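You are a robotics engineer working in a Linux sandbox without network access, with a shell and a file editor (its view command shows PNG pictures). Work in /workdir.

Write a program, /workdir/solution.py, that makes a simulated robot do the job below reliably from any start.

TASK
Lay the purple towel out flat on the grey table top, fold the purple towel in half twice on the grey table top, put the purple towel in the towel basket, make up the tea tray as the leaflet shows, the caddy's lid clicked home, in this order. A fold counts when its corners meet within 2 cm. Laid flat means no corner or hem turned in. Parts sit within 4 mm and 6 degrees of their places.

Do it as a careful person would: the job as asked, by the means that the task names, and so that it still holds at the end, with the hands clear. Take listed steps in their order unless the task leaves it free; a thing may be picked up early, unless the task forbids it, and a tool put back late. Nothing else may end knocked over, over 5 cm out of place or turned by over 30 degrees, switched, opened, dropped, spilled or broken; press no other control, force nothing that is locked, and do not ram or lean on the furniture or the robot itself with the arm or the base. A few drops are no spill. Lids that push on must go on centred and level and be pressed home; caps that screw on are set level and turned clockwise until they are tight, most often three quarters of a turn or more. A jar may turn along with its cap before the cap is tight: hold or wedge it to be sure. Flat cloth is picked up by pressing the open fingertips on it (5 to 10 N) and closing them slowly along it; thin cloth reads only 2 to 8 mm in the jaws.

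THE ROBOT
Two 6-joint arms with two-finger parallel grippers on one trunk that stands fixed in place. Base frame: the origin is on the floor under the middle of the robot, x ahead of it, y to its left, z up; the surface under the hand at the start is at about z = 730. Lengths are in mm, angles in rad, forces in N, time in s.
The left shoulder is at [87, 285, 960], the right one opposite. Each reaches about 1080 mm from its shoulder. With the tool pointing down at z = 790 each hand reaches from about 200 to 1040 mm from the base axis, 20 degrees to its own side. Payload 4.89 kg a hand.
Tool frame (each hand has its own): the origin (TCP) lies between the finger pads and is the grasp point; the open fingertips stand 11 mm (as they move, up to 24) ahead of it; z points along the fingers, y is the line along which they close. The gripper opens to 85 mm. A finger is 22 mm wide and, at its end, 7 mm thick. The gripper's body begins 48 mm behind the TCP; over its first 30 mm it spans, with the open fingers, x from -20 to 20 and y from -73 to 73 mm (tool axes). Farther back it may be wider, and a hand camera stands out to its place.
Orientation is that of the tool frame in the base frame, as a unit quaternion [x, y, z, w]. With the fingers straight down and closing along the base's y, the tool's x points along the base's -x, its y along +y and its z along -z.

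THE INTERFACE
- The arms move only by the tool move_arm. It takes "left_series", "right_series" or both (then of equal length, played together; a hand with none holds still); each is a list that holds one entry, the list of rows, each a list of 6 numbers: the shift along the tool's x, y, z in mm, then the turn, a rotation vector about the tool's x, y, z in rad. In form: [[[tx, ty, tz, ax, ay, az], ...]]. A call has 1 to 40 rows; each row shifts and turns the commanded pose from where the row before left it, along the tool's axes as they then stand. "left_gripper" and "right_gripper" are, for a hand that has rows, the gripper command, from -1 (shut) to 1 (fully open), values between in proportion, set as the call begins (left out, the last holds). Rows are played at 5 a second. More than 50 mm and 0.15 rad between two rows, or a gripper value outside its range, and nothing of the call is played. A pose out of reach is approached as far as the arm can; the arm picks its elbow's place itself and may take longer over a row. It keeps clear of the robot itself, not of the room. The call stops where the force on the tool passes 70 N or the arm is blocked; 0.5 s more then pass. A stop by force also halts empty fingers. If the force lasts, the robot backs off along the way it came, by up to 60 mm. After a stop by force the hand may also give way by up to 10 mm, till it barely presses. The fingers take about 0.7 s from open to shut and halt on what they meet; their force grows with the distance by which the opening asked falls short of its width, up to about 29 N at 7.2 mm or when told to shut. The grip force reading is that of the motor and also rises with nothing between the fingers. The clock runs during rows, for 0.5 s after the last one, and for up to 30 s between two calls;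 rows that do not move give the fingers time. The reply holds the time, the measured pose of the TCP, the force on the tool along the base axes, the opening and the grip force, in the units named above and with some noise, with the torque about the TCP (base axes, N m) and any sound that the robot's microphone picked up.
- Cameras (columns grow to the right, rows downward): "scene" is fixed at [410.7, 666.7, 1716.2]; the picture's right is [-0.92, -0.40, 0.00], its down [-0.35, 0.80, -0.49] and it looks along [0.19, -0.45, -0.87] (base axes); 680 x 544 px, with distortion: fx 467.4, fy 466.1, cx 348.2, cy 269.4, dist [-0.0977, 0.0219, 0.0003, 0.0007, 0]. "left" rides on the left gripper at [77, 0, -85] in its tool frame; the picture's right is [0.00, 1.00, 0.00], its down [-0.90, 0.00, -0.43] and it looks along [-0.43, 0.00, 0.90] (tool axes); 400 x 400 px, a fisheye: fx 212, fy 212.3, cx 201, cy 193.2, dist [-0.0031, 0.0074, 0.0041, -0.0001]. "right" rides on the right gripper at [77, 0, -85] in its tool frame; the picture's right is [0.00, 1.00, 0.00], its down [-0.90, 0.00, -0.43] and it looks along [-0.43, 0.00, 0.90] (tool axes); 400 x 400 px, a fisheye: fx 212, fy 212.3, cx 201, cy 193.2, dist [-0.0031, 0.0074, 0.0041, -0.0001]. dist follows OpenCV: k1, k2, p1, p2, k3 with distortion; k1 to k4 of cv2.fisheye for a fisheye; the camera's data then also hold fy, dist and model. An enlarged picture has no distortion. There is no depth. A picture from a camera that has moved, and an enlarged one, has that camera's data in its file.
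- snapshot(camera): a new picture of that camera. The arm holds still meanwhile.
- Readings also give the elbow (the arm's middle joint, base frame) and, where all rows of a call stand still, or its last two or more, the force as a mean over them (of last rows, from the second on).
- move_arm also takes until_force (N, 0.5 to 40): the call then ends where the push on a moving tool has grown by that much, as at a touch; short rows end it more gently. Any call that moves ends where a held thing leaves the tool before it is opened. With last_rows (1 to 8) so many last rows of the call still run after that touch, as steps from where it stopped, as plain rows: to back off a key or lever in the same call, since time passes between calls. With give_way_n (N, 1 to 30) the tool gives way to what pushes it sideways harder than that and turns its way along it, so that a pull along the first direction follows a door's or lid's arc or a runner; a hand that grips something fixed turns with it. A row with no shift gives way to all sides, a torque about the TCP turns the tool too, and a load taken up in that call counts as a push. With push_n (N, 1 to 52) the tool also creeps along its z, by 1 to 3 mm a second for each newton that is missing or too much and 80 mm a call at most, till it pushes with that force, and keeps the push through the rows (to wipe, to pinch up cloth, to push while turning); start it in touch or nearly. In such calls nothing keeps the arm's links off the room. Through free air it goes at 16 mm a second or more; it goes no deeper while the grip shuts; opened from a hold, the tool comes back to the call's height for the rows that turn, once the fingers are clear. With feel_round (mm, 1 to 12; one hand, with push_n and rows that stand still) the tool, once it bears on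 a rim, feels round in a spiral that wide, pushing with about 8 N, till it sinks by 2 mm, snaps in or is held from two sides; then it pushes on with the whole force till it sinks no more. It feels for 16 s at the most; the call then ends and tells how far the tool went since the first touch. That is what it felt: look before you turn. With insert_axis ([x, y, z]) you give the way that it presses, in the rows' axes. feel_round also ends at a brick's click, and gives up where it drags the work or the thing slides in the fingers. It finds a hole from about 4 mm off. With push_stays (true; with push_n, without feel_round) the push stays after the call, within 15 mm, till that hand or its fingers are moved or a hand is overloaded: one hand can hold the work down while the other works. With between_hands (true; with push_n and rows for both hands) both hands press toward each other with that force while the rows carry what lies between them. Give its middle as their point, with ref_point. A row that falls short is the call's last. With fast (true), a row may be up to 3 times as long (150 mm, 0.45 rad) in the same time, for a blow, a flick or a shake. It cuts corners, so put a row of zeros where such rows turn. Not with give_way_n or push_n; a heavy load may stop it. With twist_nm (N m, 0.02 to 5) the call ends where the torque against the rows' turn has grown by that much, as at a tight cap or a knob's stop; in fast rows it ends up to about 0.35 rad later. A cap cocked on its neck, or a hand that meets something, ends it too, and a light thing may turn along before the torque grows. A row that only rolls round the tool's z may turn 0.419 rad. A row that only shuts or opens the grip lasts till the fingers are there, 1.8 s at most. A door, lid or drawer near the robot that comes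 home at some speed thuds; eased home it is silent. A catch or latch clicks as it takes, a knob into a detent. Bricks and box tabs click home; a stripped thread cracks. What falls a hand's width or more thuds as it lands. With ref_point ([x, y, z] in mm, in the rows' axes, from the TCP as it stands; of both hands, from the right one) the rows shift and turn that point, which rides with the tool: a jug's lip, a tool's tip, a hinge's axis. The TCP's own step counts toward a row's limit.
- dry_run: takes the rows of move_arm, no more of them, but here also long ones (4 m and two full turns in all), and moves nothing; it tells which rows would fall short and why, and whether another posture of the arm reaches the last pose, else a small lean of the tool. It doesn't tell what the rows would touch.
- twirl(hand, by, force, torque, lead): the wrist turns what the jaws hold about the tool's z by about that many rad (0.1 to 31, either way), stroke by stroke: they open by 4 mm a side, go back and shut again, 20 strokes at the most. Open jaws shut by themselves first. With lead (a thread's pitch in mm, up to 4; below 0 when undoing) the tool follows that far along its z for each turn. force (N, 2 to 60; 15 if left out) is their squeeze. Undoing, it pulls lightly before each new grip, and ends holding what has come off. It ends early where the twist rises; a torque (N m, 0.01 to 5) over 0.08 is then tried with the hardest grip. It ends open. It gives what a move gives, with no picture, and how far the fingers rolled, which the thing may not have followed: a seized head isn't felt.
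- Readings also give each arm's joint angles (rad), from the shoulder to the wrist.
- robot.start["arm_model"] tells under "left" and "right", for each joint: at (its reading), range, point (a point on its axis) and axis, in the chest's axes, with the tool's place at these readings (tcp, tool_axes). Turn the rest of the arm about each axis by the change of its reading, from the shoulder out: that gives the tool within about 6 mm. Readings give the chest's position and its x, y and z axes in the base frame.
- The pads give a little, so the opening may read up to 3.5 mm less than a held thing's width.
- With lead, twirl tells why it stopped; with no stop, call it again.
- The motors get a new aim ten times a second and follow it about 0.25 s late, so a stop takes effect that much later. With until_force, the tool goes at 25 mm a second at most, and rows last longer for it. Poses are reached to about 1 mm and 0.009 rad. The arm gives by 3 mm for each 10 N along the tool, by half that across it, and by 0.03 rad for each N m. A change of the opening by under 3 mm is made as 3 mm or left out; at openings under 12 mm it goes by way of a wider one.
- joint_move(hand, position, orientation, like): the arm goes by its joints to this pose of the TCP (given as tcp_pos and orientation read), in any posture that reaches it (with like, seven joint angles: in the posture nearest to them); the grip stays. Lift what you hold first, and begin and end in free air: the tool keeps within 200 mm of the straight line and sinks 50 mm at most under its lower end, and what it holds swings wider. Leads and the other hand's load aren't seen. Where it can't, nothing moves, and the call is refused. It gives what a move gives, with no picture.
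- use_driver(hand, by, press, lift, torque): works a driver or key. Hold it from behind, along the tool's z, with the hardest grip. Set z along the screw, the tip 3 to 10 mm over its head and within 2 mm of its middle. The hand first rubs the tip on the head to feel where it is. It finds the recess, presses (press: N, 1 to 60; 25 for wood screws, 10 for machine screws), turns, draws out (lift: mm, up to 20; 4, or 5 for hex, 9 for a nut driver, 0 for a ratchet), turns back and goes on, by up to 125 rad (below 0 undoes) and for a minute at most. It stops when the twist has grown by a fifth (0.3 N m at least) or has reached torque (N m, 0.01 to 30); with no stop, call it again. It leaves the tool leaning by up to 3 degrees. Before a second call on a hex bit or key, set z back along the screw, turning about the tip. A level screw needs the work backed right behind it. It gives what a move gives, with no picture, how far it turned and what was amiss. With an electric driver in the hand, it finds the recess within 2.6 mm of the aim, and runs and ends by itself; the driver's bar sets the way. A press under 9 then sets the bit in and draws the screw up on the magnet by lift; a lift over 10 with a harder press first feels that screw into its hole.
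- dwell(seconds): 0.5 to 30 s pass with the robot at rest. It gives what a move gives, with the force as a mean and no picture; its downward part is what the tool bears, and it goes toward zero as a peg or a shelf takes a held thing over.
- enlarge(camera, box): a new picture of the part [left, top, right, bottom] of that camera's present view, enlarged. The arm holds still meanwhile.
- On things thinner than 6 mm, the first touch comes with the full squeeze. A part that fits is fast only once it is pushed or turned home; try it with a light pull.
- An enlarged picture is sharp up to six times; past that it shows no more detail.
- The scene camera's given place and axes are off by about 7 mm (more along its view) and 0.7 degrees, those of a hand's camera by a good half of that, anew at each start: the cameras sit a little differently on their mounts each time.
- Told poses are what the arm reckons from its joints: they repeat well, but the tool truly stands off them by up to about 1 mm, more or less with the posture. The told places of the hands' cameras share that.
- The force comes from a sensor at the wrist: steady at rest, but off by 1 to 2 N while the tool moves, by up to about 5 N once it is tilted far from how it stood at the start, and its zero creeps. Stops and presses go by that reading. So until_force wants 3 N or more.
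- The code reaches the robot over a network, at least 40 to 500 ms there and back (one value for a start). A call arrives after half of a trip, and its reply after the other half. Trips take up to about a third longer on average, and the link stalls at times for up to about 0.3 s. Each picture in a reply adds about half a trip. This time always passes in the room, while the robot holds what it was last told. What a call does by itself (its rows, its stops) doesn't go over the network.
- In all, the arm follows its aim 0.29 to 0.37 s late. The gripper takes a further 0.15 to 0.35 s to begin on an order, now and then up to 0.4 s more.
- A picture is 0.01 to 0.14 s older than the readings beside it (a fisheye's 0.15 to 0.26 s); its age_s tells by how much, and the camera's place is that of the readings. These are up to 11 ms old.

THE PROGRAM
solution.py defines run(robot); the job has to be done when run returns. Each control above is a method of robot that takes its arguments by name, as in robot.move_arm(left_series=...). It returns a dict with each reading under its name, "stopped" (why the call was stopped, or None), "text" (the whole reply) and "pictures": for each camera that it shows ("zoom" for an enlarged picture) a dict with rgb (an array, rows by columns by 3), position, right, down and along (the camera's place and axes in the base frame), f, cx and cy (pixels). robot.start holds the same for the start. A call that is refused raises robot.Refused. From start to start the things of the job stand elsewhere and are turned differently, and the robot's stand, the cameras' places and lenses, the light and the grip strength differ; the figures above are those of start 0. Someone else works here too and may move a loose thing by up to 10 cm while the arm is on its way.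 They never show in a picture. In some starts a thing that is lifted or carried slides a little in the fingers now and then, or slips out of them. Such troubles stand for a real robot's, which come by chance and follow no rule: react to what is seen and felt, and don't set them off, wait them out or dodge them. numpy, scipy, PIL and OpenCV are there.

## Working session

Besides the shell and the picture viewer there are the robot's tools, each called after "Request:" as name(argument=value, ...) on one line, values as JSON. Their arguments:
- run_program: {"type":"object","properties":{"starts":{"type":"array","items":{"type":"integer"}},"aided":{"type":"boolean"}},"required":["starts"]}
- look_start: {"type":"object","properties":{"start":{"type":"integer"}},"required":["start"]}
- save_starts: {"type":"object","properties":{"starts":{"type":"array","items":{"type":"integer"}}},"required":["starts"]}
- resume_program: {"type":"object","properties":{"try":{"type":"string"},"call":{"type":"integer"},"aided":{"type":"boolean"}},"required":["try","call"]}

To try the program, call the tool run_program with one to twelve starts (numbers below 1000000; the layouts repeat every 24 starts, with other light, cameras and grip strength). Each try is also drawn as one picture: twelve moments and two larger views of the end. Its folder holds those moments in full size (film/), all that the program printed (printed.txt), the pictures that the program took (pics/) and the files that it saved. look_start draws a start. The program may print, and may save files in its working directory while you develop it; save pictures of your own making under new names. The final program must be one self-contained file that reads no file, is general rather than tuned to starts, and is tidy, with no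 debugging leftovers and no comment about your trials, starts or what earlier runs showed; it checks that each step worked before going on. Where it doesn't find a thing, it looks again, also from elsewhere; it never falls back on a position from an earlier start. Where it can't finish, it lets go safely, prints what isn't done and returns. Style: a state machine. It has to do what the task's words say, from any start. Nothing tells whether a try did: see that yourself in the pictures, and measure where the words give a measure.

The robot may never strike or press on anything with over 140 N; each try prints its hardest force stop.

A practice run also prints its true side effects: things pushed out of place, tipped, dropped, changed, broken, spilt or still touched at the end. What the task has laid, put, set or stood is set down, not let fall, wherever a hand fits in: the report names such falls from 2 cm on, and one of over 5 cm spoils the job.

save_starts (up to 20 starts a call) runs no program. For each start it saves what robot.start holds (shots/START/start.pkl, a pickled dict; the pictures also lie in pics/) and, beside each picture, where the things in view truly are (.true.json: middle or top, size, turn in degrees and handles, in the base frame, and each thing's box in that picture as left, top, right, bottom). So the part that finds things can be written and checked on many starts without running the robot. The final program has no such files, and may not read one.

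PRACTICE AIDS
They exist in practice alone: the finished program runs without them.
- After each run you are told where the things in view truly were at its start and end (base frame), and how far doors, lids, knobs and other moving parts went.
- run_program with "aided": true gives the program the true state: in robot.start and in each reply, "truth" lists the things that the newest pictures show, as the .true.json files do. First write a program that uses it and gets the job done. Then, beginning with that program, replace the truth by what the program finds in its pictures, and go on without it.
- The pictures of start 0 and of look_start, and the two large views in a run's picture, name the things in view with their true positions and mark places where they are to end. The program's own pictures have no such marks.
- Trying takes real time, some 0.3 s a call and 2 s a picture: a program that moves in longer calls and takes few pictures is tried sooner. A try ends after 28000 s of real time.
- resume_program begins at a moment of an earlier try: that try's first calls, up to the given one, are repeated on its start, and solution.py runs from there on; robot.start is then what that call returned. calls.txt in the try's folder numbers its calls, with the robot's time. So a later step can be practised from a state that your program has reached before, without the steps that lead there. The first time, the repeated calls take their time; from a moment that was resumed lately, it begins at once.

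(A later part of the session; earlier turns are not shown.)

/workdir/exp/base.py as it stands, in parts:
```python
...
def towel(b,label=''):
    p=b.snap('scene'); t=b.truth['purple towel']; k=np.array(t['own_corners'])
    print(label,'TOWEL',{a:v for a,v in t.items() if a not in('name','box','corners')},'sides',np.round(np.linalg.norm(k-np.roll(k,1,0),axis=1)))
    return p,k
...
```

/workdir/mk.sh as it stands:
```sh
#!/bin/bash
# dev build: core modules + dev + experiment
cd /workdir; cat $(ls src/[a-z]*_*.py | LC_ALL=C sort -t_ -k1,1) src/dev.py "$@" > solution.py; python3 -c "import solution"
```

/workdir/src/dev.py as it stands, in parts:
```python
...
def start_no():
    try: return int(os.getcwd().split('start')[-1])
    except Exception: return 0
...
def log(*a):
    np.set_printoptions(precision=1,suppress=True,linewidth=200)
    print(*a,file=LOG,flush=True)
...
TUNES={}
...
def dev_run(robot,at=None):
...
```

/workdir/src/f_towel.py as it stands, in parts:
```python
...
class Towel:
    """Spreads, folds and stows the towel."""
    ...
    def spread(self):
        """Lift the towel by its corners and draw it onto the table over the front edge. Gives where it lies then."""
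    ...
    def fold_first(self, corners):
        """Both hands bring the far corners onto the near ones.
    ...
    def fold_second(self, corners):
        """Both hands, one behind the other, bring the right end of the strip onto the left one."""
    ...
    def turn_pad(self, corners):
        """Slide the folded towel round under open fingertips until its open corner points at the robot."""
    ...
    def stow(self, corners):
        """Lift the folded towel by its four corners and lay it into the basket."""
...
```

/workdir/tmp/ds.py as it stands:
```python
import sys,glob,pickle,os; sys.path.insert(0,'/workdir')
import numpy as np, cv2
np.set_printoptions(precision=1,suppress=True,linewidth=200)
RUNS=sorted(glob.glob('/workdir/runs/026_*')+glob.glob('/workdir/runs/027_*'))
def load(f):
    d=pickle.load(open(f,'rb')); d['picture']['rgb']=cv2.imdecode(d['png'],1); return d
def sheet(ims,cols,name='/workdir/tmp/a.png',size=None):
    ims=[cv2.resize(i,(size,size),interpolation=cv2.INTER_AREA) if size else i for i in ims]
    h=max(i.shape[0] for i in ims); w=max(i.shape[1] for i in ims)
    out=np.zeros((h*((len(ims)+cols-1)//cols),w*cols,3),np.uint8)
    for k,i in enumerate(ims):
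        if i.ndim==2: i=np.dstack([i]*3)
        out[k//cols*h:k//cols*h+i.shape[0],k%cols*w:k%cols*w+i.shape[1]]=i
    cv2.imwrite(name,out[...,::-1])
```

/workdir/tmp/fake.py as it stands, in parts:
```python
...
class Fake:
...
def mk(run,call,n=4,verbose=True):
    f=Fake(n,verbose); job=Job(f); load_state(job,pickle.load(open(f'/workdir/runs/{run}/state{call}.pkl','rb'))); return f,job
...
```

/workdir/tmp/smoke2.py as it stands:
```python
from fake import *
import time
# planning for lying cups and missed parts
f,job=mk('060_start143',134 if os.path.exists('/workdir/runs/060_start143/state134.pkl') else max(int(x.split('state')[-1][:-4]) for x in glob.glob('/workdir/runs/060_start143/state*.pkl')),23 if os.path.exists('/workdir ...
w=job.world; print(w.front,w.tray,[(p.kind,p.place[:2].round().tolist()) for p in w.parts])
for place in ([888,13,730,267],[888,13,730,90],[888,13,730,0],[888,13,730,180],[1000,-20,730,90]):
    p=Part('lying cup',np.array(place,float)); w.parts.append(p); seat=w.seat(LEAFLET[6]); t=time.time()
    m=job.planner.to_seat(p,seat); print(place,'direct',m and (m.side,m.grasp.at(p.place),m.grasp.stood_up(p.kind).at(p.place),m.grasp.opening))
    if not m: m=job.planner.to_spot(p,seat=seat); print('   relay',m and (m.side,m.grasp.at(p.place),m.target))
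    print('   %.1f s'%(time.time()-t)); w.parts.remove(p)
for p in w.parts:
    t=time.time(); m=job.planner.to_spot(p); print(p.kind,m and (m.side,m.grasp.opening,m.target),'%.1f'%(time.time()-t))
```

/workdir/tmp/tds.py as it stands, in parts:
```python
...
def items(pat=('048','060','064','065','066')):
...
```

```bash
cd /workdir; cat > tmp/smoke.py <<'E'
from fake import *
from tds import items
class Stop(BaseException): pass
f=Fake(4,False); f.enlarge=lambda **k: (_ for _ in ()).throw(Stop())
try: solution.run(f)
except Stop: print('reached first picture')
for V in ({},dict(iron=32,end_roll=0)):
    solution.TUNES.update(V)
    for it in items(('066',)):
        if it['name'] in ('199:14','201:8','202:2'):
            run=it['f'].split('/')[3]
            calls=[int(l.split()[3]) for l in open(f'/workdir/runs/{run}/log.txt') if l.startswith('=== spread')]
            f,job=mk(run,calls[0],4,False); f.r['left_grip_force']=f.r['right_grip_force']=25; T=job.towel; T.view=it['v']; job.world.towel=it['o']; T.spreads=it['n']; print(T.spread())
    f,job=mk('048_start92',157,4,False); job.towel.fold_first(job.corners)
    f,job=mk('048_start92',169,4,False); job.towel.fold_second(job.corners)
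    f,job=mk('048_start92',197,4,False); job.towel.turn_pad(job.corners); job.towel.stow(job.corners); print('ok')
E
cat > exp/b67.py <<'E'
def run(robot):
    n=start_no(); i=n-205
    TUNES.update(surveys=5,skip=7,calls=800,only='towel')
    if i%2: TUNES.update(iron=32,f2=49)
    TUNES.update(end_roll=(25,25,10,10,0,0)[i%6])
    if i in (0,7): TUNES.update(only='')
    if i==2: TUNES.update(slip_fold=1,slip_at=6,slip_side='left')
    if i==5: TUNES.update(slip_fold=2,slip_at=6,slip_side='right')
    if i in (3,4,8,9):
        pair=Towel.pair_grips
        Towel.pair_grips=lambda s,t: pair(s,t) if s.spreads else None
    log('TUNES',TUNES)
    dev_run(robot)
E
./mk.sh exp/b67.py; cd tmp; python3 smoke.py 2>&1 | tail -30 | cut -c1-200; python3 smoke2.py | tail -3
```

```text
  * tightened [(5, 0.0)] [(5, 0.0)]
  * tightened [(5, 0.0)] [(5, 0.0)]
  * tightened [(5, 0.1)] [(5, 0.1)]
  * tightened [(5, 0.1)] [(5, 0.1)]
  * tightened [(5, 0.0)] [(5, 0.0)]
  * tightened [(5, 0.0)] [(5, 0.0)]
  * end roll True
ok
  * grips {'right': array([ 577.4, -188.2,  756.5,  -45.1])}
  * pinched [(5, 25)]
  * twist 45
[736. -37.]
  * grips {'left': array([561.6,  86.5, 756.5,  80. ])}
  * pinched [(5, 25)]
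  * twist 135
[674.  79.]
  * grips {'left': array([788.1, 191.8, 756.5, -23. ]), 'right': array([697. ,  -8.3, 756.5, -25.6])}
  * pinched [(5, 25), (5, 25)]
[732.  28.]
  * aside 12.8 [   0.  -317.2 -316.    -8.1]
  * tightened [(5, 0.1), (5, 0.0)] [(5, 0.1), (5, 0.0)]
  * tightened [(5, 0.1), (5, 0.0)] [(5, 0.1), (5, 0.0)]
  * tightened [(5, 0.0)] [(5, 0.0)]
  * tightened [(5, 0.0)] [(5, 0.0)]
  * tightened [(5, 0.1)] [(5, 0.1)]
  * tightened [(5, 0.1)] [(5, 0.1)]
  * tightened [(5, 0.0)] [(5, 0.0)]
  * tightened [(5, 0.0)] [(5, 0.0)]
  * end roll True
ok
teapot ('left', 25.7, array([854. , 667. , 730. ,  32.5])) 0.0
teapot lid ('left', 37.6, array([834., 347., 730.,   0.])) 0.3
cup ('left', 77, array([834., 307., 730.,  20.])) 0.2
```

Request:
run_program(starts=[205,206,207,208,209,210,211,212,213,214,215,216], aided=true)

```text
start 205: the program ran to its end; ended at 509 s after 239 calls; force stops 0; side effects: none; picture: runs/067_start205/film.png
truly, at the start (base frame, mm): purple towel middle [667.0, 43.0, 750.0], its own corners [[571.0, 95.0, 733.0], [622.0, -22.0, 733.0], [641.0, -74.0, 735.0], [786.0, 151.0, 739.0]], 33% lying open; grey table top top [858.0, -30.0, 730.0], turned -90.0 degrees; chaki basket top [757.0, -280.0, 734.0], turned -173.0 degrees; lacquer tea tray middle [610.0, 300.0, 740.0], turned -100.0 degrees; clay teapot middle [928.0, 424.0, 762.0], turned -177.0 degrees; tea strainer middle [784.0, 221.0, 749.0], turned 95.0 degrees; clay teapot lid middle [903.0, 271.0, 744.0], turned -76.0 degrees; copper caddy middle [568.0, -224.0, 762.0], turned 77.0 degrees; inner caddy lid middle [588.0, -421.0, 739.0], turned -154.0 degrees; celadon cup middle [894.0, 0.0, 758.0], turned -154.0 degrees; celadon cup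 middle [872.0, 127.0, 758.0], turned -162.0 degrees; wrapped sweet middle [852.0, -96.0, 738.0], turned 122.0 degrees; outer caddy lid middle [703.0, -507.0, 745.0], turned -84.0 degrees; towel basket middle [757.0, -280.0, 744.0], turned -173.0 degrees
truly, at the end (base frame, mm): purple towel middle [667.0, 43.0, 750.0], its own corners [[571.0, 95.0, 733.0], [622.0, -22.0, 733.0], [641.0, -74.0, 735.0], [786.0, 151.0, 739.0]], 33% lying open; grey table top top [858.0, -30.0, 730.0], turned -90.0 degrees; chaki basket top [757.0, -280.0, 734.0], turned -173.0 degrees; lacquer tea tray middle [610.0, 300.0, 740.0], turned -100.0 degrees; clay teapot middle [928.0, 424.0, 762.0], turned -177.0 degrees; tea strainer middle [784.0, 221.0, 749.0], turned 95.0 degrees; clay teapot lid middle [903.0, 271.0, 744.0], turned -76.0 degrees; copper caddy middle [568.0, -224.0, 762.0], turned 77.0 degrees; inner caddy lid middle [588.0, -421.0, 739.0], turned -154.0 degrees; celadon cup middle [894.0, 0.0, 758.0], turned -154.0 degrees; celadon cup middle [872.0, 127.0, 758.0], turned -162.0 degrees; wrapped sweet middle [852.0, -96.0, 738.0], turned 122.0 degrees; outer caddy lid middle [703.0, -507.0, 745.0], turned -84.0 degrees
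Trouble in 'survey': not found: basket.
Trouble in 'survey': not found: basket.
Trouble in 'survey': not found: basket.
Trouble in 'survey': not found: basket.
Trouble in 'survey': not found: basket.
Giving up: too many tries at 'survey'.
Not done: the towel, teapot, strainer, teapot lid, caddy, inner lid, outer lid, cup, cup, sweet.

start 206: the program ran to its end; ended at 858 s after 366 calls; force stops 0; side effects: none; picture: runs/067_start206/film.png
truly, at the start (base frame, mm): purple towel middle [680.0, 20.0, 749.0], its own corners [[588.0, 66.0, 733.0], [633.0, -39.0, 733.0], [658.0, -102.0, 738.0], [801.0, 130.0, 738.0]], 34% lying open; grey table top top [858.0, 20.0, 730.0], turned -90.0 degrees; chaki basket top [732.0, -281.0, 734.0], turned -94.0 degrees; lacquer tea tray middle [647.0, 299.0, 740.0], turned -86.0 degrees; clay teapot middle [944.0, 431.0, 762.0], turned -94.0 degrees; tea strainer middle [902.0, 167.0, 749.0], turned 145.0 degrees; clay teapot lid middle [855.0, 299.0, 744.0], turned 172.0 degrees; copper caddy middle [566.0, -146.0, 762.0], turned 71.0 degrees; inner caddy lid middle [540.0, -314.0, 739.0], turned -115.0 degrees; celadon cup middle [806.0, 211.0, 758.0], turned -98.0 degrees; celadon cup middle [841.0, -89.0, 758.0], turned -130.0 degrees; wrapped sweet middle [896.0, 46.0, 738.0], turned -79.0 degrees; outer caddy lid middle [559.0, -481.0, 745.0], turned -51.0 degrees; towel basket middle [732.0, -281.0, 744.0], turned -94.0 degrees
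truly, at the end (base frame, mm): purple towel middle [685.0, 31.0, 749.0], its own corners [[511.0, 52.0, 743.0], [727.0, 101.0, 762.0], [650.0, 20.0, 778.0], [664.0, 74.0, 733.0]], 28% lying open; grey table top top [858.0, 20.0, 730.0], turned -90.0 degrees; chaki basket top [732.0, -281.0, 734.0], turned -94.0 degrees; lacquer tea tray middle [646.0, 357.0, 740.0], turned -86.0 degrees; clay teapot middle [944.0, 431.0, 762.0], turned -94.0 degrees; tea strainer middle [834.0, 601.0, 749.0], turned -174.0 degrees; clay teapot lid middle [855.0, 299.0, 744.0], turned 172.0 degrees; copper caddy middle [556.0, -217.0, 762.0], turned 61.0 degrees; inner caddy lid middle [540.0, -314.0, 739.0], turned -115.0 degrees; celadon cup middle [791.0, 463.0, 758.0], turned -55.0 degrees; celadon cup middle [754.0, 542.0, 758.0], turned -110.0 degrees; wrapped sweet middle [635.0, 603.0, 738.0], turned -79.0 degrees; outer caddy lid middle [559.0, -481.0, 745.0], turned -51.0 degrees
Trouble in 'make_room': the cup is not where it was.
Trouble in 'spread': stopped in row 3 (left hand): the held thing left the tool; the commanded pose is now the measured one.
Not done: teapot, strainer, teapot lid, caddy, inner lid, outer lid, cup, cup, sweet.

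start 207: the program ran to its end; ended at 940 s after 379 calls; force stops 0; side effects: none; picture: runs/067_start207/film.png
truly, at the start (base frame, mm): purple towel middle [630.0, -30.0, 749.0], its own corners [[538.0, 16.0, 733.0], [583.0, -89.0, 733.0], [608.0, -152.0, 738.0], [751.0, 80.0, 738.0]], 34% lying open; grey table top top [808.0, -30.0, 730.0], turned -90.0 degrees; chaki basket top [734.0, -364.0, 734.0], turned -86.0 degrees; lacquer tea tray middle [559.0, 310.0, 740.0], turned -99.0 degrees; clay teapot middle [817.0, 458.0, 762.0], turned -179.0 degrees; tea strainer middle [835.0, 76.0, 749.0], turned 29.0 degrees; clay teapot lid middle [963.0, 244.0, 744.0], turned 16.0 degrees; copper caddy middle [452.0, -132.0, 762.0], turned -86.0 degrees; inner caddy lid middle [554.0, -203.0, 739.0], turned 149.0 degrees; celadon cup middle [612.0, 122.0, 758.0], turned 31.0 degrees; celadon cup middle [790.0, 244.0, 758.0], turned 21.0 degrees; wrapped sweet middle [664.0, -198.0, 738.0], turned -19.0 degrees; outer caddy lid middle [563.0, -485.0, 745.0], turned -133.0 degrees; towel basket middle [734.0, -364.0, 744.0], turned -86.0 degrees
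truly, at the end (base frame, mm): purple towel middle [670.0, -52.0, 735.0], its own corners [[711.0, -189.0, 733.0], [729.0, 101.0, 733.0], [514.0, 86.0, 733.0], [557.0, -228.0, 733.0]], 76% lying open; grey table top top [808.0, -30.0, 730.0], turned -90.0 degrees; chaki basket top [734.0, -364.0, 734.0], turned -86.0 degrees; lacquer tea tray middle [559.0, 310.0, 740.0], turned -99.0 degrees; clay teapot middle [817.0, 458.0, 762.0], turned -179.0 degrees; tea strainer middle [888.0, 164.0, 749.0], turned 39.0 degrees; clay teapot lid middle [963.0, 244.0, 744.0], turned 16.0 degrees; copper caddy middle [514.0, -305.0, 762.0], turned -89.0 degrees; inner caddy lid middle [727.0, 363.0, 739.0], turned -161.0 degrees; celadon cup middle [706.0, 204.0, 758.0], turned 41.0 degrees; celadon cup middle [790.0, 244.0, 758.0], turned 21.0 degrees; wrapped sweet middle [887.0, 344.0, 738.0], turned -19.0 degrees; outer caddy lid middle [563.0, -485.0, 745.0], turned -133.0 degrees
Trouble in 'fold_first': forced.
Trouble in 'spread': stopped in row 8 (left hand): the held thing left the tool; the commanded pose is now the measured one.
Not done: teapot, strainer, teapot lid, caddy, inner lid, outer lid, cup, cup, sweet.

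start 208: the program ran to its end; ended at 985 s after 383 calls; force stops 0; side effects: none; picture: runs/067_start208/film.png
truly, at the start (base frame, mm): purple towel middle [730.0, 70.0, 749.0], its own corners [[638.0, 116.0, 733.0], [683.0, 11.0, 733.0], [708.0, -52.0, 738.0], [851.0, 180.0, 738.0]], 34% lying open; grey table top top [908.0, 70.0, 730.0], turned -90.0 degrees; chaki basket top [832.0, -266.0, 734.0], turned 176.0 degrees; lacquer tea tray middle [694.0, 457.0, 740.0], turned -103.0 degrees; clay teapot middle [991.0, 541.0, 762.0], turned 178.0 degrees; tea strainer middle [912.0, 262.0, 749.0], turned -177.0 degrees; clay teapot lid middle [1065.0, 277.0, 744.0], turned -20.0 degrees; copper caddy middle [659.0, -288.0, 762.0], turned -125.0 degrees; inner caddy lid middle [588.0, 97.0, 739.0], turned -56.0 degrees; celadon cup middle [906.0, 115.0, 758.0], turned -178.0 degrees; celadon cup middle [813.0, 251.0, 758.0], turned 174.0 degrees; wrapped sweet middle [954.0, 16.0, 738.0], turned -71.0 degrees; outer caddy lid middle [657.0, -427.0, 745.0], turned 70.0 degrees; towel basket middle [832.0, -266.0, 744.0], turned 176.0 degrees
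truly, at the end (base frame, mm): purple towel middle [834.0, -264.0, 747.0], its own corners [[770.0, -324.0, 737.0], [751.0, -335.0, 737.0], [748.0, -338.0, 741.0], [759.0, -338.0, 759.0]], 27% lying open; grey table top top [908.0, 70.0, 730.0], turned -90.0 degrees; chaki basket top [832.0, -266.0, 734.0], turned 176.0 degrees; lacquer tea tray middle [694.0, 457.0, 740.0], turned -103.0 degrees; clay teapot middle [991.0, 541.0, 762.0], turned 178.0 degrees; tea strainer middle [842.0, 360.0, 749.0], turned -177.0 degrees; clay teapot lid middle [1065.0, 277.0, 744.0], turned -20.0 degrees; copper caddy middle [659.0, -288.0, 762.0], turned -125.0 degrees; inner caddy lid middle [581.0, 300.0, 739.0], turned -46.0 degrees; celadon cup middle [862.0, 480.0, 758.0], turned -152.0 degrees; celadon cup middle [922.0, 300.0, 758.0], turned -179.0 degrees; wrapped sweet middle [801.0, 658.0, 738.0], turned -70.0 degrees; outer caddy lid middle [657.0, -427.0, 745.0], turned 70.0 degrees
Trouble in 'make_room': stopped in row 8 (left hand): the held thing left the tool; the commanded pose is now the measured one.
Trouble in 'spread': stopped in row 3 (left hand): the held thing left the tool; the commanded pose is now the measured one.
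Not done: teapot, strainer, teapot lid, caddy, inner lid, outer lid, cup, cup, sweet.

start 209: the program ran to its end; ended at 557 s after 212 calls; force stops 0; side effects: none; picture: runs/067_start209/film.png
truly, at the start (base frame, mm): purple towel middle [683.0, 85.0, 750.0], its own corners [[591.0, 130.0, 734.0], [637.0, 24.0, 733.0], [657.0, -40.0, 735.0], [801.0, 196.0, 737.0]], 35% lying open; grey table top top [858.0, 70.0, 730.0], turned -90.0 degrees; chaki basket top [756.0, -315.0, 734.0], turned -68.0 degrees; lacquer tea tray middle [611.0, 453.0, 740.0], turned 100.0 degrees; clay teapot middle [924.0, 448.0, 762.0], turned -174.0 degrees; tea strainer middle [935.0, -36.0, 749.0], turned -124.0 degrees; clay teapot lid middle [881.0, 242.0, 744.0], turned 150.0 degrees; copper caddy middle [567.0, -113.0, 762.0], turned -172.0 degrees; inner caddy lid middle [816.0, -57.0, 739.0], turned 71.0 degrees; celadon cup middle [782.0, 365.0, 758.0], turned 133.0 degrees; celadon cup middle [675.0, 196.0, 758.0], turned 58.0 degrees; wrapped sweet middle [920.0, 155.0, 738.0], turned -9.0 degrees; outer caddy lid middle [543.0, -296.0, 745.0], turned -83.0 degrees; towel basket middle [756.0, -315.0, 744.0], turned -68.0 degrees
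truly, at the end (base frame, mm): purple towel middle [754.0, -323.0, 747.0], its own corners [[655.0, -276.0, 737.0], [671.0, -285.0, 737.0], [660.0, -280.0, 755.0], [654.0, -271.0, 741.0]], 27% lying open; grey table top top [858.0, 70.0, 730.0], turned -90.0 degrees; chaki basket top [756.0, -315.0, 734.0], turned -68.0 degrees; lacquer tea tray middle [611.0, 453.0, 740.0], turned 100.0 degrees; clay teapot middle [924.0, 448.0, 762.0], turned -174.0 degrees; tea strainer middle [935.0, -36.0, 749.0], turned -124.0 degrees; clay teapot lid middle [787.0, 560.0, 745.0], turned 170.0 degrees; copper caddy middle [567.0, -113.0, 762.0], turned -172.0 degrees; inner caddy lid middle [528.0, -200.0, 739.0], turned 71.0 degrees; celadon cup middle [782.0, 365.0, 758.0], turned 133.0 degrees; celadon cup middle [926.0, 298.0, 758.0], turned 148.0 degrees; wrapped sweet middle [707.0, -142.0, 738.0], turned -8.0 degrees; outer caddy lid middle [543.0, -296.0, 745.0], turned -83.0 degrees
Not done: teapot, strainer, teapot lid, caddy, inner lid, outer lid, cup, cup, sweet.

start 210: the program ran to its end; ended at 882 s after 374 calls; force stops 0; side effects: none; picture: runs/067_start210/film.png
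truly, at the start (base frame, mm): purple towel middle [635.0, 7.0, 750.0], its own corners [[542.0, 54.0, 733.0], [580.0, -61.0, 733.0], [611.0, -112.0, 737.0], [753.0, 111.0, 738.0]], 30% lying open; grey table top top [808.0, -30.0, 730.0], turned -90.0 degrees; chaki basket top [807.0, -325.0, 734.0], turned 110.0 degrees; lacquer tea tray middle [561.0, 337.0, 740.0], turned -92.0 degrees; clay teapot middle [841.0, 436.0, 762.0], turned -118.0 degrees; tea strainer middle [736.0, 225.0, 749.0], turned 24.0 degrees; clay teapot lid middle [932.0, 240.0, 744.0], turned -100.0 degrees; copper caddy middle [610.0, -447.0, 762.0], turned -4.0 degrees; inner caddy lid middle [611.0, -555.0, 739.0], turned 28.0 degrees; celadon cup middle [852.0, 114.0, 758.0], turned -69.0 degrees; celadon cup middle [878.0, -118.0, 758.0], turned 14.0 degrees; wrapped sweet middle [858.0, 15.0, 738.0], turned 174.0 degrees; outer caddy lid middle [526.0, -185.0, 745.0], turned 109.0 degrees; towel basket middle [807.0, -325.0, 744.0], turned 110.0 degrees
truly, at the end (base frame, mm): purple towel middle [555.0, -6.0, 739.0], its own corners [[702.0, 6.0, 740.0], [444.0, -81.0, 746.0], [388.0, -38.0, 668.0], [624.0, 54.0, 735.0]], 42% lying open; grey table top top [808.0, -30.0, 730.0], turned -90.0 degrees; chaki basket top [807.0, -325.0, 734.0], turned 110.0 degrees; lacquer tea tray middle [561.0, 337.0, 740.0], turned -92.0 degrees; clay teapot middle [841.0, 436.0, 762.0], turned -118.0 degrees; tea strainer middle [740.0, 256.0, 749.0], turned 23.0 degrees; clay teapot lid middle [932.0, 240.0, 744.0], turned -100.0 degrees; copper caddy middle [610.0, -447.0, 762.0], turned -4.0 degrees; inner caddy lid middle [611.0, -555.0, 739.0], turned 28.0 degrees; celadon cup middle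 [840.0, 296.0, 758.0], turned -59.0 degrees; celadon cup middle [878.0, -118.0, 758.0], turned 14.0 degrees; wrapped sweet middle [740.0, 376.0, 738.0], turned 168.0 degrees; outer caddy lid middle [500.0, -264.0, 745.0], turned 109.0 degrees
Trouble in 'make_room': the sweet is not properly between the fingers.
Trouble in 'fold_second': forced.
Not done: teapot, strainer, teapot lid, caddy, inner lid, outer lid, cup, cup, sweet.

start 211: the program ran to its end; ended at 726 s after 262 calls; force stops 0; side effects: none; picture: runs/067_start211/film.png
truly, at the start (base frame, mm): purple towel middle [734.0, 128.0, 750.0], its own corners [[633.0, 157.0, 733.0], [696.0, 59.0, 733.0], [738.0, -3.0, 733.0], [831.0, 257.0, 738.0]], 37% lying open; grey table top top [908.0, 70.0, 730.0], turned -90.0 degrees; chaki basket top [807.0, -300.0, 734.0], turned -64.0 degrees; lacquer tea tray middle [684.0, 488.0, 740.0], turned 86.0 degrees; clay teapot middle [968.0, 476.0, 762.0], turned -114.0 degrees; tea strainer middle [859.0, 313.0, 749.0], turned -28.0 degrees; clay teapot lid middle [956.0, 302.0, 744.0], turned -11.0 degrees; copper caddy middle [555.0, -107.0, 762.0], turned 114.0 degrees; inner caddy lid middle [660.0, -81.0, 739.0], turned -42.0 degrees; celadon cup middle [918.0, -48.0, 758.0], turned 13.0 degrees; celadon cup middle [910.0, 158.0, 758.0], turned -70.0 degrees; wrapped sweet middle [826.0, -54.0, 738.0], turned 38.0 degrees; outer caddy lid middle [602.0, -312.0, 745.0], turned 128.0 degrees; towel basket middle [807.0, -300.0, 744.0], turned -64.0 degrees
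truly, at the end (base frame, mm): purple towel middle [710.0, 9.0, 746.0], its own corners [[668.0, 27.0, 767.0], [670.0, -31.0, 734.0], [593.0, 35.0, 733.0], [870.0, 45.0, 755.0]], 31% lying open; grey table top top [908.0, 70.0, 730.0], turned -90.0 degrees; chaki basket top [807.0, -300.0, 734.0], turned -64.0 degrees; lacquer tea tray middle [684.0, 488.0, 740.0], turned 86.0 degrees; clay teapot middle [968.0, 476.0, 762.0], turned -114.0 degrees; tea strainer middle [843.0, 342.0, 749.0], turned -38.0 degrees; clay teapot lid middle [956.0, 302.0, 744.0], turned -11.0 degrees; copper caddy middle [685.0, 300.0, 762.0], turned 143.0 degrees; inner caddy lid middle [585.0, 300.0, 739.0], turned -10.0 degrees; celadon cup middle [605.0, -199.0, 758.0], turned 14.0 degrees; celadon cup middle [845.0, 441.0, 758.0], turned -40.0 degrees; wrapped sweet middle [985.0, -159.0, 738.0], turned 38.0 degrees; outer caddy lid middle [602.0, -312.0, 745.0], turned 128.0 degrees
Not done: teapot, strainer, teapot lid, caddy, inner lid, outer lid, cup, cup, sweet.

start 212: the program ran to its end; ended at 1197 s after 526 calls; force stops 0; side effects: none; picture: runs/067_start212/film.png
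truly, at the start (base frame, mm): purple towel middle [667.0, 140.0, 750.0], its own corners [[571.0, 178.0, 734.0], [628.0, 77.0, 733.0], [641.0, 22.0, 737.0], [775.0, 261.0, 738.0]], 33% lying open; grey table top top [858.0, 70.0, 730.0], turned -90.0 degrees; chaki basket top [754.0, -297.0, 734.0], turned -87.0 degrees; lacquer tea tray middle [599.0, 419.0, 740.0], turned -97.0 degrees; clay teapot middle [865.0, 537.0, 762.0], turned 54.0 degrees; tea strainer middle [905.0, 348.0, 749.0], turned 17.0 degrees; clay teapot lid middle [946.0, 204.0, 744.0], turned -127.0 degrees; copper caddy middle [534.0, 32.0, 762.0], turned -106.0 degrees; inner caddy lid middle [539.0, -306.0, 739.0], turned -121.0 degrees; celadon cup middle [996.0, 338.0, 758.0], turned 179.0 degrees; celadon cup middle [850.0, -119.0, 758.0], turned 93.0 degrees; wrapped sweet middle [856.0, 108.0, 738.0], turned -73.0 degrees; outer caddy lid middle [650.0, -465.0, 745.0], turned 102.0 degrees; towel basket middle [754.0, -297.0, 744.0], turned -87.0 degrees
truly, at the end (base frame, mm): purple towel middle [756.0, -299.0, 747.0], its own corners [[689.0, -375.0, 737.0], [694.0, -379.0, 763.0], [679.0, -378.0, 747.0], [683.0, -378.0, 741.0]], 26% lying open; grey table top top [858.0, 70.0, 730.0], turned -90.0 degrees; chaki basket top [754.0, -297.0, 734.0], turned -87.0 degrees; lacquer tea tray middle [598.0, 418.0, 740.0], turned -97.0 degrees; clay teapot middle [604.0, 472.0, 770.0], turned -97.0 degrees; tea strainer middle [625.0, 459.0, 781.0], turned 46.0 degrees; clay teapot lid middle [624.0, 459.0, 807.0], turned -107.0 degrees; copper caddy middle [632.0, 348.0, 770.0], turned -66.0 degrees; inner caddy lid middle [632.0, 348.0, 805.0], turned -51.0 degrees; celadon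 cup middle [553.0, 343.0, 766.0], turned 140.0 degrees; celadon cup middle [546.0, 409.0, 766.0], turned 152.0 degrees; wrapped sweet middle [544.0, 486.0, 746.0], turned -97.0 degrees; outer caddy lid middle [632.0, 348.0, 804.0], turned -127.0 degrees
Planning anew: the sweet does not go into its place.
Planning anew: the sweet does not go into its place.
Planning anew: the sweet does not go into its place.
The job is done.

start 213: the program ran to its end; ended at 723 s after 299 calls; force stops 0; side effects: none; picture: runs/067_start213/film.png
truly, at the start (base frame, mm): purple towel middle [676.0, 28.0, 748.0], its own corners [[593.0, 69.0, 733.0], [619.0, -22.0, 733.0], [629.0, -77.0, 735.0], [806.0, 113.0, 737.0]], 35% lying open; grey table top top [858.0, 20.0, 730.0], turned -90.0 degrees; chaki basket top [829.0, -357.0, 734.0], turned 19.0 degrees; lacquer tea tray middle [683.0, 387.0, 740.0], turned 84.0 degrees; clay teapot middle [873.0, 443.0, 762.0], turned 14.0 degrees; tea strainer middle [930.0, 99.0, 749.0], turned 135.0 degrees; clay teapot lid middle [830.0, 187.0, 744.0], turned -67.0 degrees; copper caddy middle [546.0, 11.0, 762.0], turned 92.0 degrees; inner caddy lid middle [575.0, -184.0, 739.0], turned -60.0 degrees; celadon cup middle [921.0, -136.0, 758.0], turned -60.0 degrees; celadon cup middle [607.0, 136.0, 758.0], turned 16.0 degrees; wrapped sweet middle [702.0, -166.0, 738.0], turned -95.0 degrees; outer caddy lid middle [635.0, -451.0, 745.0], turned 146.0 degrees; towel basket middle [829.0, -357.0, 744.0], turned 19.0 degrees
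truly, at the end (base frame, mm): purple towel middle [626.0, 11.0, 743.0], its own corners [[695.0, -40.0, 733.0], [610.0, -51.0, 744.0], [444.0, 7.0, 714.0], [491.0, 4.0, 733.0]], 32% lying open; grey table top top [858.0, 20.0, 730.0], turned -90.0 degrees; chaki basket top [829.0, -357.0, 734.0], turned 19.0 degrees; lacquer tea tray middle [683.0, 387.0, 740.0], turned 84.0 degrees; clay teapot middle [873.0, 443.0, 762.0], turned 14.0 degrees; tea strainer middle [930.0, 99.0, 749.0], turned 135.0 degrees; clay teapot lid middle [901.0, 316.0, 744.0], turned -63.0 degrees; copper caddy middle [548.0, -286.0, 762.0], turned 62.0 degrees; inner caddy lid middle [575.0, -184.0, 739.0], turned -60.0 degrees; celadon cup middle [921.0, -136.0, 758.0], turned -60.0 degrees; celadon cup middle [548.0, 597.0, 758.0], turned 103.0 degrees; wrapped sweet middle [668.0, 615.0, 738.0], turned -94.0 degrees; outer caddy lid middle [635.0, -451.0, 745.0], turned 146.0 degrees
Trouble in 'make_room': stopped in row 11 (left hand): the held thing left the tool; the commanded pose is now the measured one.
Trouble in 'make_room': the sweet is not where it was.
Not done: teapot, strainer, teapot lid, caddy, inner lid, outer lid, cup, cup, sweet.

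start 214: the program ran to its end; ended at 883 s after 351 calls; force stops 0; side effects: none; picture: runs/067_start214/film.png
truly, at the start (base frame, mm): purple towel middle [736.0, 167.0, 750.0], its own corners [[647.0, 222.0, 734.0], [686.0, 111.0, 733.0], [697.0, 49.0, 736.0], [868.0, 253.0, 738.0]], 35% lying open; grey table top top [908.0, 120.0, 730.0], turned -90.0 degrees; chaki basket top [864.0, -251.0, 734.0], turned -84.0 degrees; lacquer tea tray middle [645.0, 475.0, 740.0], turned 104.0 degrees; clay teapot middle [936.0, 499.0, 762.0], turned 110.0 degrees; tea strainer middle [957.0, 371.0, 749.0], turned -105.0 degrees; clay teapot lid middle [920.0, 169.0, 744.0], turned -36.0 degrees; copper caddy middle [616.0, -86.0, 762.0], turned 8.0 degrees; inner caddy lid middle [723.0, -84.0, 739.0], turned 85.0 degrees; celadon cup middle [958.0, 74.0, 758.0], turned -173.0 degrees; celadon cup middle [800.0, 273.0, 758.0], turned -50.0 degrees; wrapped sweet middle [885.0, -45.0, 738.0], turned -7.0 degrees; outer caddy lid middle [650.0, -249.0, 745.0], turned -122.0 degrees; towel basket middle [864.0, -251.0, 744.0], turned -84.0 degrees
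truly, at the end (base frame, mm): purple towel middle [767.0, 134.0, 738.0], its own corners [[710.0, 198.0, 743.0], [732.0, 278.0, 733.0], [611.0, 31.0, 734.0], [855.0, -44.0, 733.0]], 59% lying open; grey table top top [908.0, 120.0, 730.0], turned -90.0 degrees; chaki basket top [864.0, -251.0, 734.0], turned -84.0 degrees; lacquer tea tray middle [645.0, 475.0, 740.0], turned 104.0 degrees; clay teapot middle [936.0, 499.0, 762.0], turned 110.0 degrees; tea strainer middle [957.0, 371.0, 749.0], turned -105.0 degrees; clay teapot lid middle [814.0, 569.0, 745.0], turned 9.0 degrees; copper caddy middle [593.0, -150.0, 762.0], turned -1.0 degrees; inner caddy lid middle [685.0, -133.0, 739.0], turned 98.0 degrees; celadon cup middle [814.0, 450.0, 758.0], turned -143.0 degrees; celadon cup middle [834.0, 350.0, 758.0], turned 39.0 degrees; wrapped sweet middle [994.0, 269.0, 738.0], turned -7.0 degrees; outer caddy lid middle [650.0, -249.0, 745.0], turned -122.0 degrees
Trouble in 'make_room': stopped in row 7 (left hand): the held thing left the tool; the commanded pose is now the measured one.
Trouble in 'make_room': the inner lid is not properly between the fingers.
Not done: teapot, strainer, teapot lid, caddy, inner lid, outer lid, cup, cup, sweet.

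start 215: the program ran to its end; ended at 512 s after 208 calls; force stops 0; side effects: none; picture: runs/067_start215/film.png
truly, at the start (base frame, mm): purple towel middle [730.0, 120.0, 749.0], its own corners [[638.0, 166.0, 733.0], [683.0, 61.0, 733.0], [708.0, -2.0, 738.0], [851.0, 230.0, 738.0]], 34% lying open; grey table top top [908.0, 120.0, 730.0], turned -90.0 degrees; chaki basket top [855.0, -184.0, 734.0], turned 98.0 degrees; lacquer tea tray middle [663.0, 445.0, 740.0], turned -90.0 degrees; clay teapot middle [936.0, 548.0, 762.0], turned 32.0 degrees; tea strainer middle [706.0, 258.0, 749.0], turned 107.0 degrees; clay teapot lid middle [901.0, 372.0, 744.0], turned -30.0 degrees; copper caddy middle [599.0, -279.0, 762.0], turned 121.0 degrees; inner caddy lid middle [660.0, -73.0, 739.0], turned 6.0 degrees; celadon cup middle [979.0, 119.0, 758.0], turned 75.0 degrees; celadon cup middle [896.0, 17.0, 758.0], turned 102.0 degrees; wrapped sweet middle [890.0, 174.0, 738.0], turned 95.0 degrees; outer caddy lid middle [642.0, -162.0, 745.0], turned -13.0 degrees; towel basket middle [855.0, -184.0, 744.0], turned 98.0 degrees
truly, at the end (base frame, mm): purple towel middle [864.0, -184.0, 747.0], its own corners [[805.0, -265.0, 737.0], [804.0, -265.0, 762.0], [788.0, -264.0, 744.0], [808.0, -271.0, 741.0]], 27% lying open; grey table top top [908.0, 120.0, 730.0], turned -90.0 degrees; chaki basket top [855.0, -185.0, 734.0], turned 98.0 degrees; lacquer tea tray middle [663.0, 445.0, 740.0], turned -90.0 degrees; clay teapot middle [936.0, 548.0, 762.0], turned 32.0 degrees; tea strainer middle [837.0, 451.0, 749.0], turned 116.0 degrees; clay teapot lid middle [901.0, 372.0, 744.0], turned -30.0 degrees; copper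 caddy middle [599.0, -279.0, 762.0], turned 121.0 degrees; inner caddy lid middle [698.0, -330.0, 739.0], turned -14.0 degrees; celadon cup middle [979.0, 119.0, 758.0], turned 75.0 degrees; celadon cup middle [897.0, 672.0, 758.0], turned 162.0 degrees; wrapped sweet middle [796.0, 652.0, 738.0], turned 74.0 degrees; outer caddy lid middle [642.0, -162.0, 745.0], turned -13.0 degrees
Not done: teapot, strainer, teapot lid, caddy, inner lid, outer lid, cup, cup, sweet.

start 216: the program ran to its end; ended at 460 s after 208 calls; force stops 0; side effects: none; picture: runs/067_start216/film.png
truly, at the start (base frame, mm): purple towel middle [640.0, 118.0, 750.0], its own corners [[547.0, 155.0, 733.0], [594.0, 54.0, 733.0], [617.0, -7.0, 737.0], [751.0, 234.0, 737.0]], 33% lying open; grey table top top [808.0, 120.0, 730.0], turned -90.0 degrees; chaki basket top [744.0, -138.0, 734.0], turned -80.0 degrees; lacquer tea tray middle [549.0, 460.0, 740.0], turned -88.0 degrees; clay teapot middle [832.0, 549.0, 762.0], turned -153.0 degrees; tea strainer middle [750.0, 355.0, 749.0], turned 81.0 degrees; clay teapot lid middle [857.0, 325.0, 744.0], turned 142.0 degrees; copper caddy middle [562.0, -104.0, 762.0], turned 134.0 degrees; inner caddy lid middle [529.0, -214.0, 739.0], turned -130.0 degrees; celadon cup middle [875.0, 202.0, 758.0], turned 117.0 degrees; celadon cup middle [608.0, 270.0, 758.0], turned -65.0 degrees; wrapped sweet middle [497.0, 12.0, 738.0], turned -25.0 degrees; outer caddy lid middle [499.0, -420.0, 745.0], turned -76.0 degrees; towel basket middle [744.0, -138.0, 744.0], turned -80.0 degrees
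truly, at the end (base frame, mm): purple towel middle [743.0, -143.0, 746.0], its own corners [[660.0, -76.0, 737.0], [661.0, -90.0, 760.0], [664.0, -72.0, 749.0], [657.0, -76.0, 742.0]], 26% lying open; grey table top top [808.0, 120.0, 730.0], turned -90.0 degrees; chaki basket top [744.0, -138.0, 734.0], turned -80.0 degrees; lacquer tea tray middle [549.0, 500.0, 740.0], turned -88.0 degrees; clay teapot middle [832.0, 549.0, 762.0], turned -153.0 degrees; tea strainer middle [737.0, 451.0, 749.0], turned 91.0 degrees; clay teapot lid middle [856.0, 411.0, 745.0], turned 151.0 degrees; copper caddy middle [562.0, -104.0, 762.0], turned 134.0 degrees; inner caddy lid middle [529.0, -214.0, 739.0], turned -130.0 degrees; celadon cup middle [875.0, 202.0, 758.0], turned 117.0 degrees; celadon cup middle [876.0, 311.0, 758.0], turned -66.0 degrees; wrapped sweet middle [494.0, -307.0, 738.0], turned -26.0 degrees; outer caddy lid middle [499.0, -420.0, 745.0], turned -76.0 degrees
Not done: teapot, strainer, teapot lid, caddy, inner lid, outer lid, cup, cup, sweet.
```

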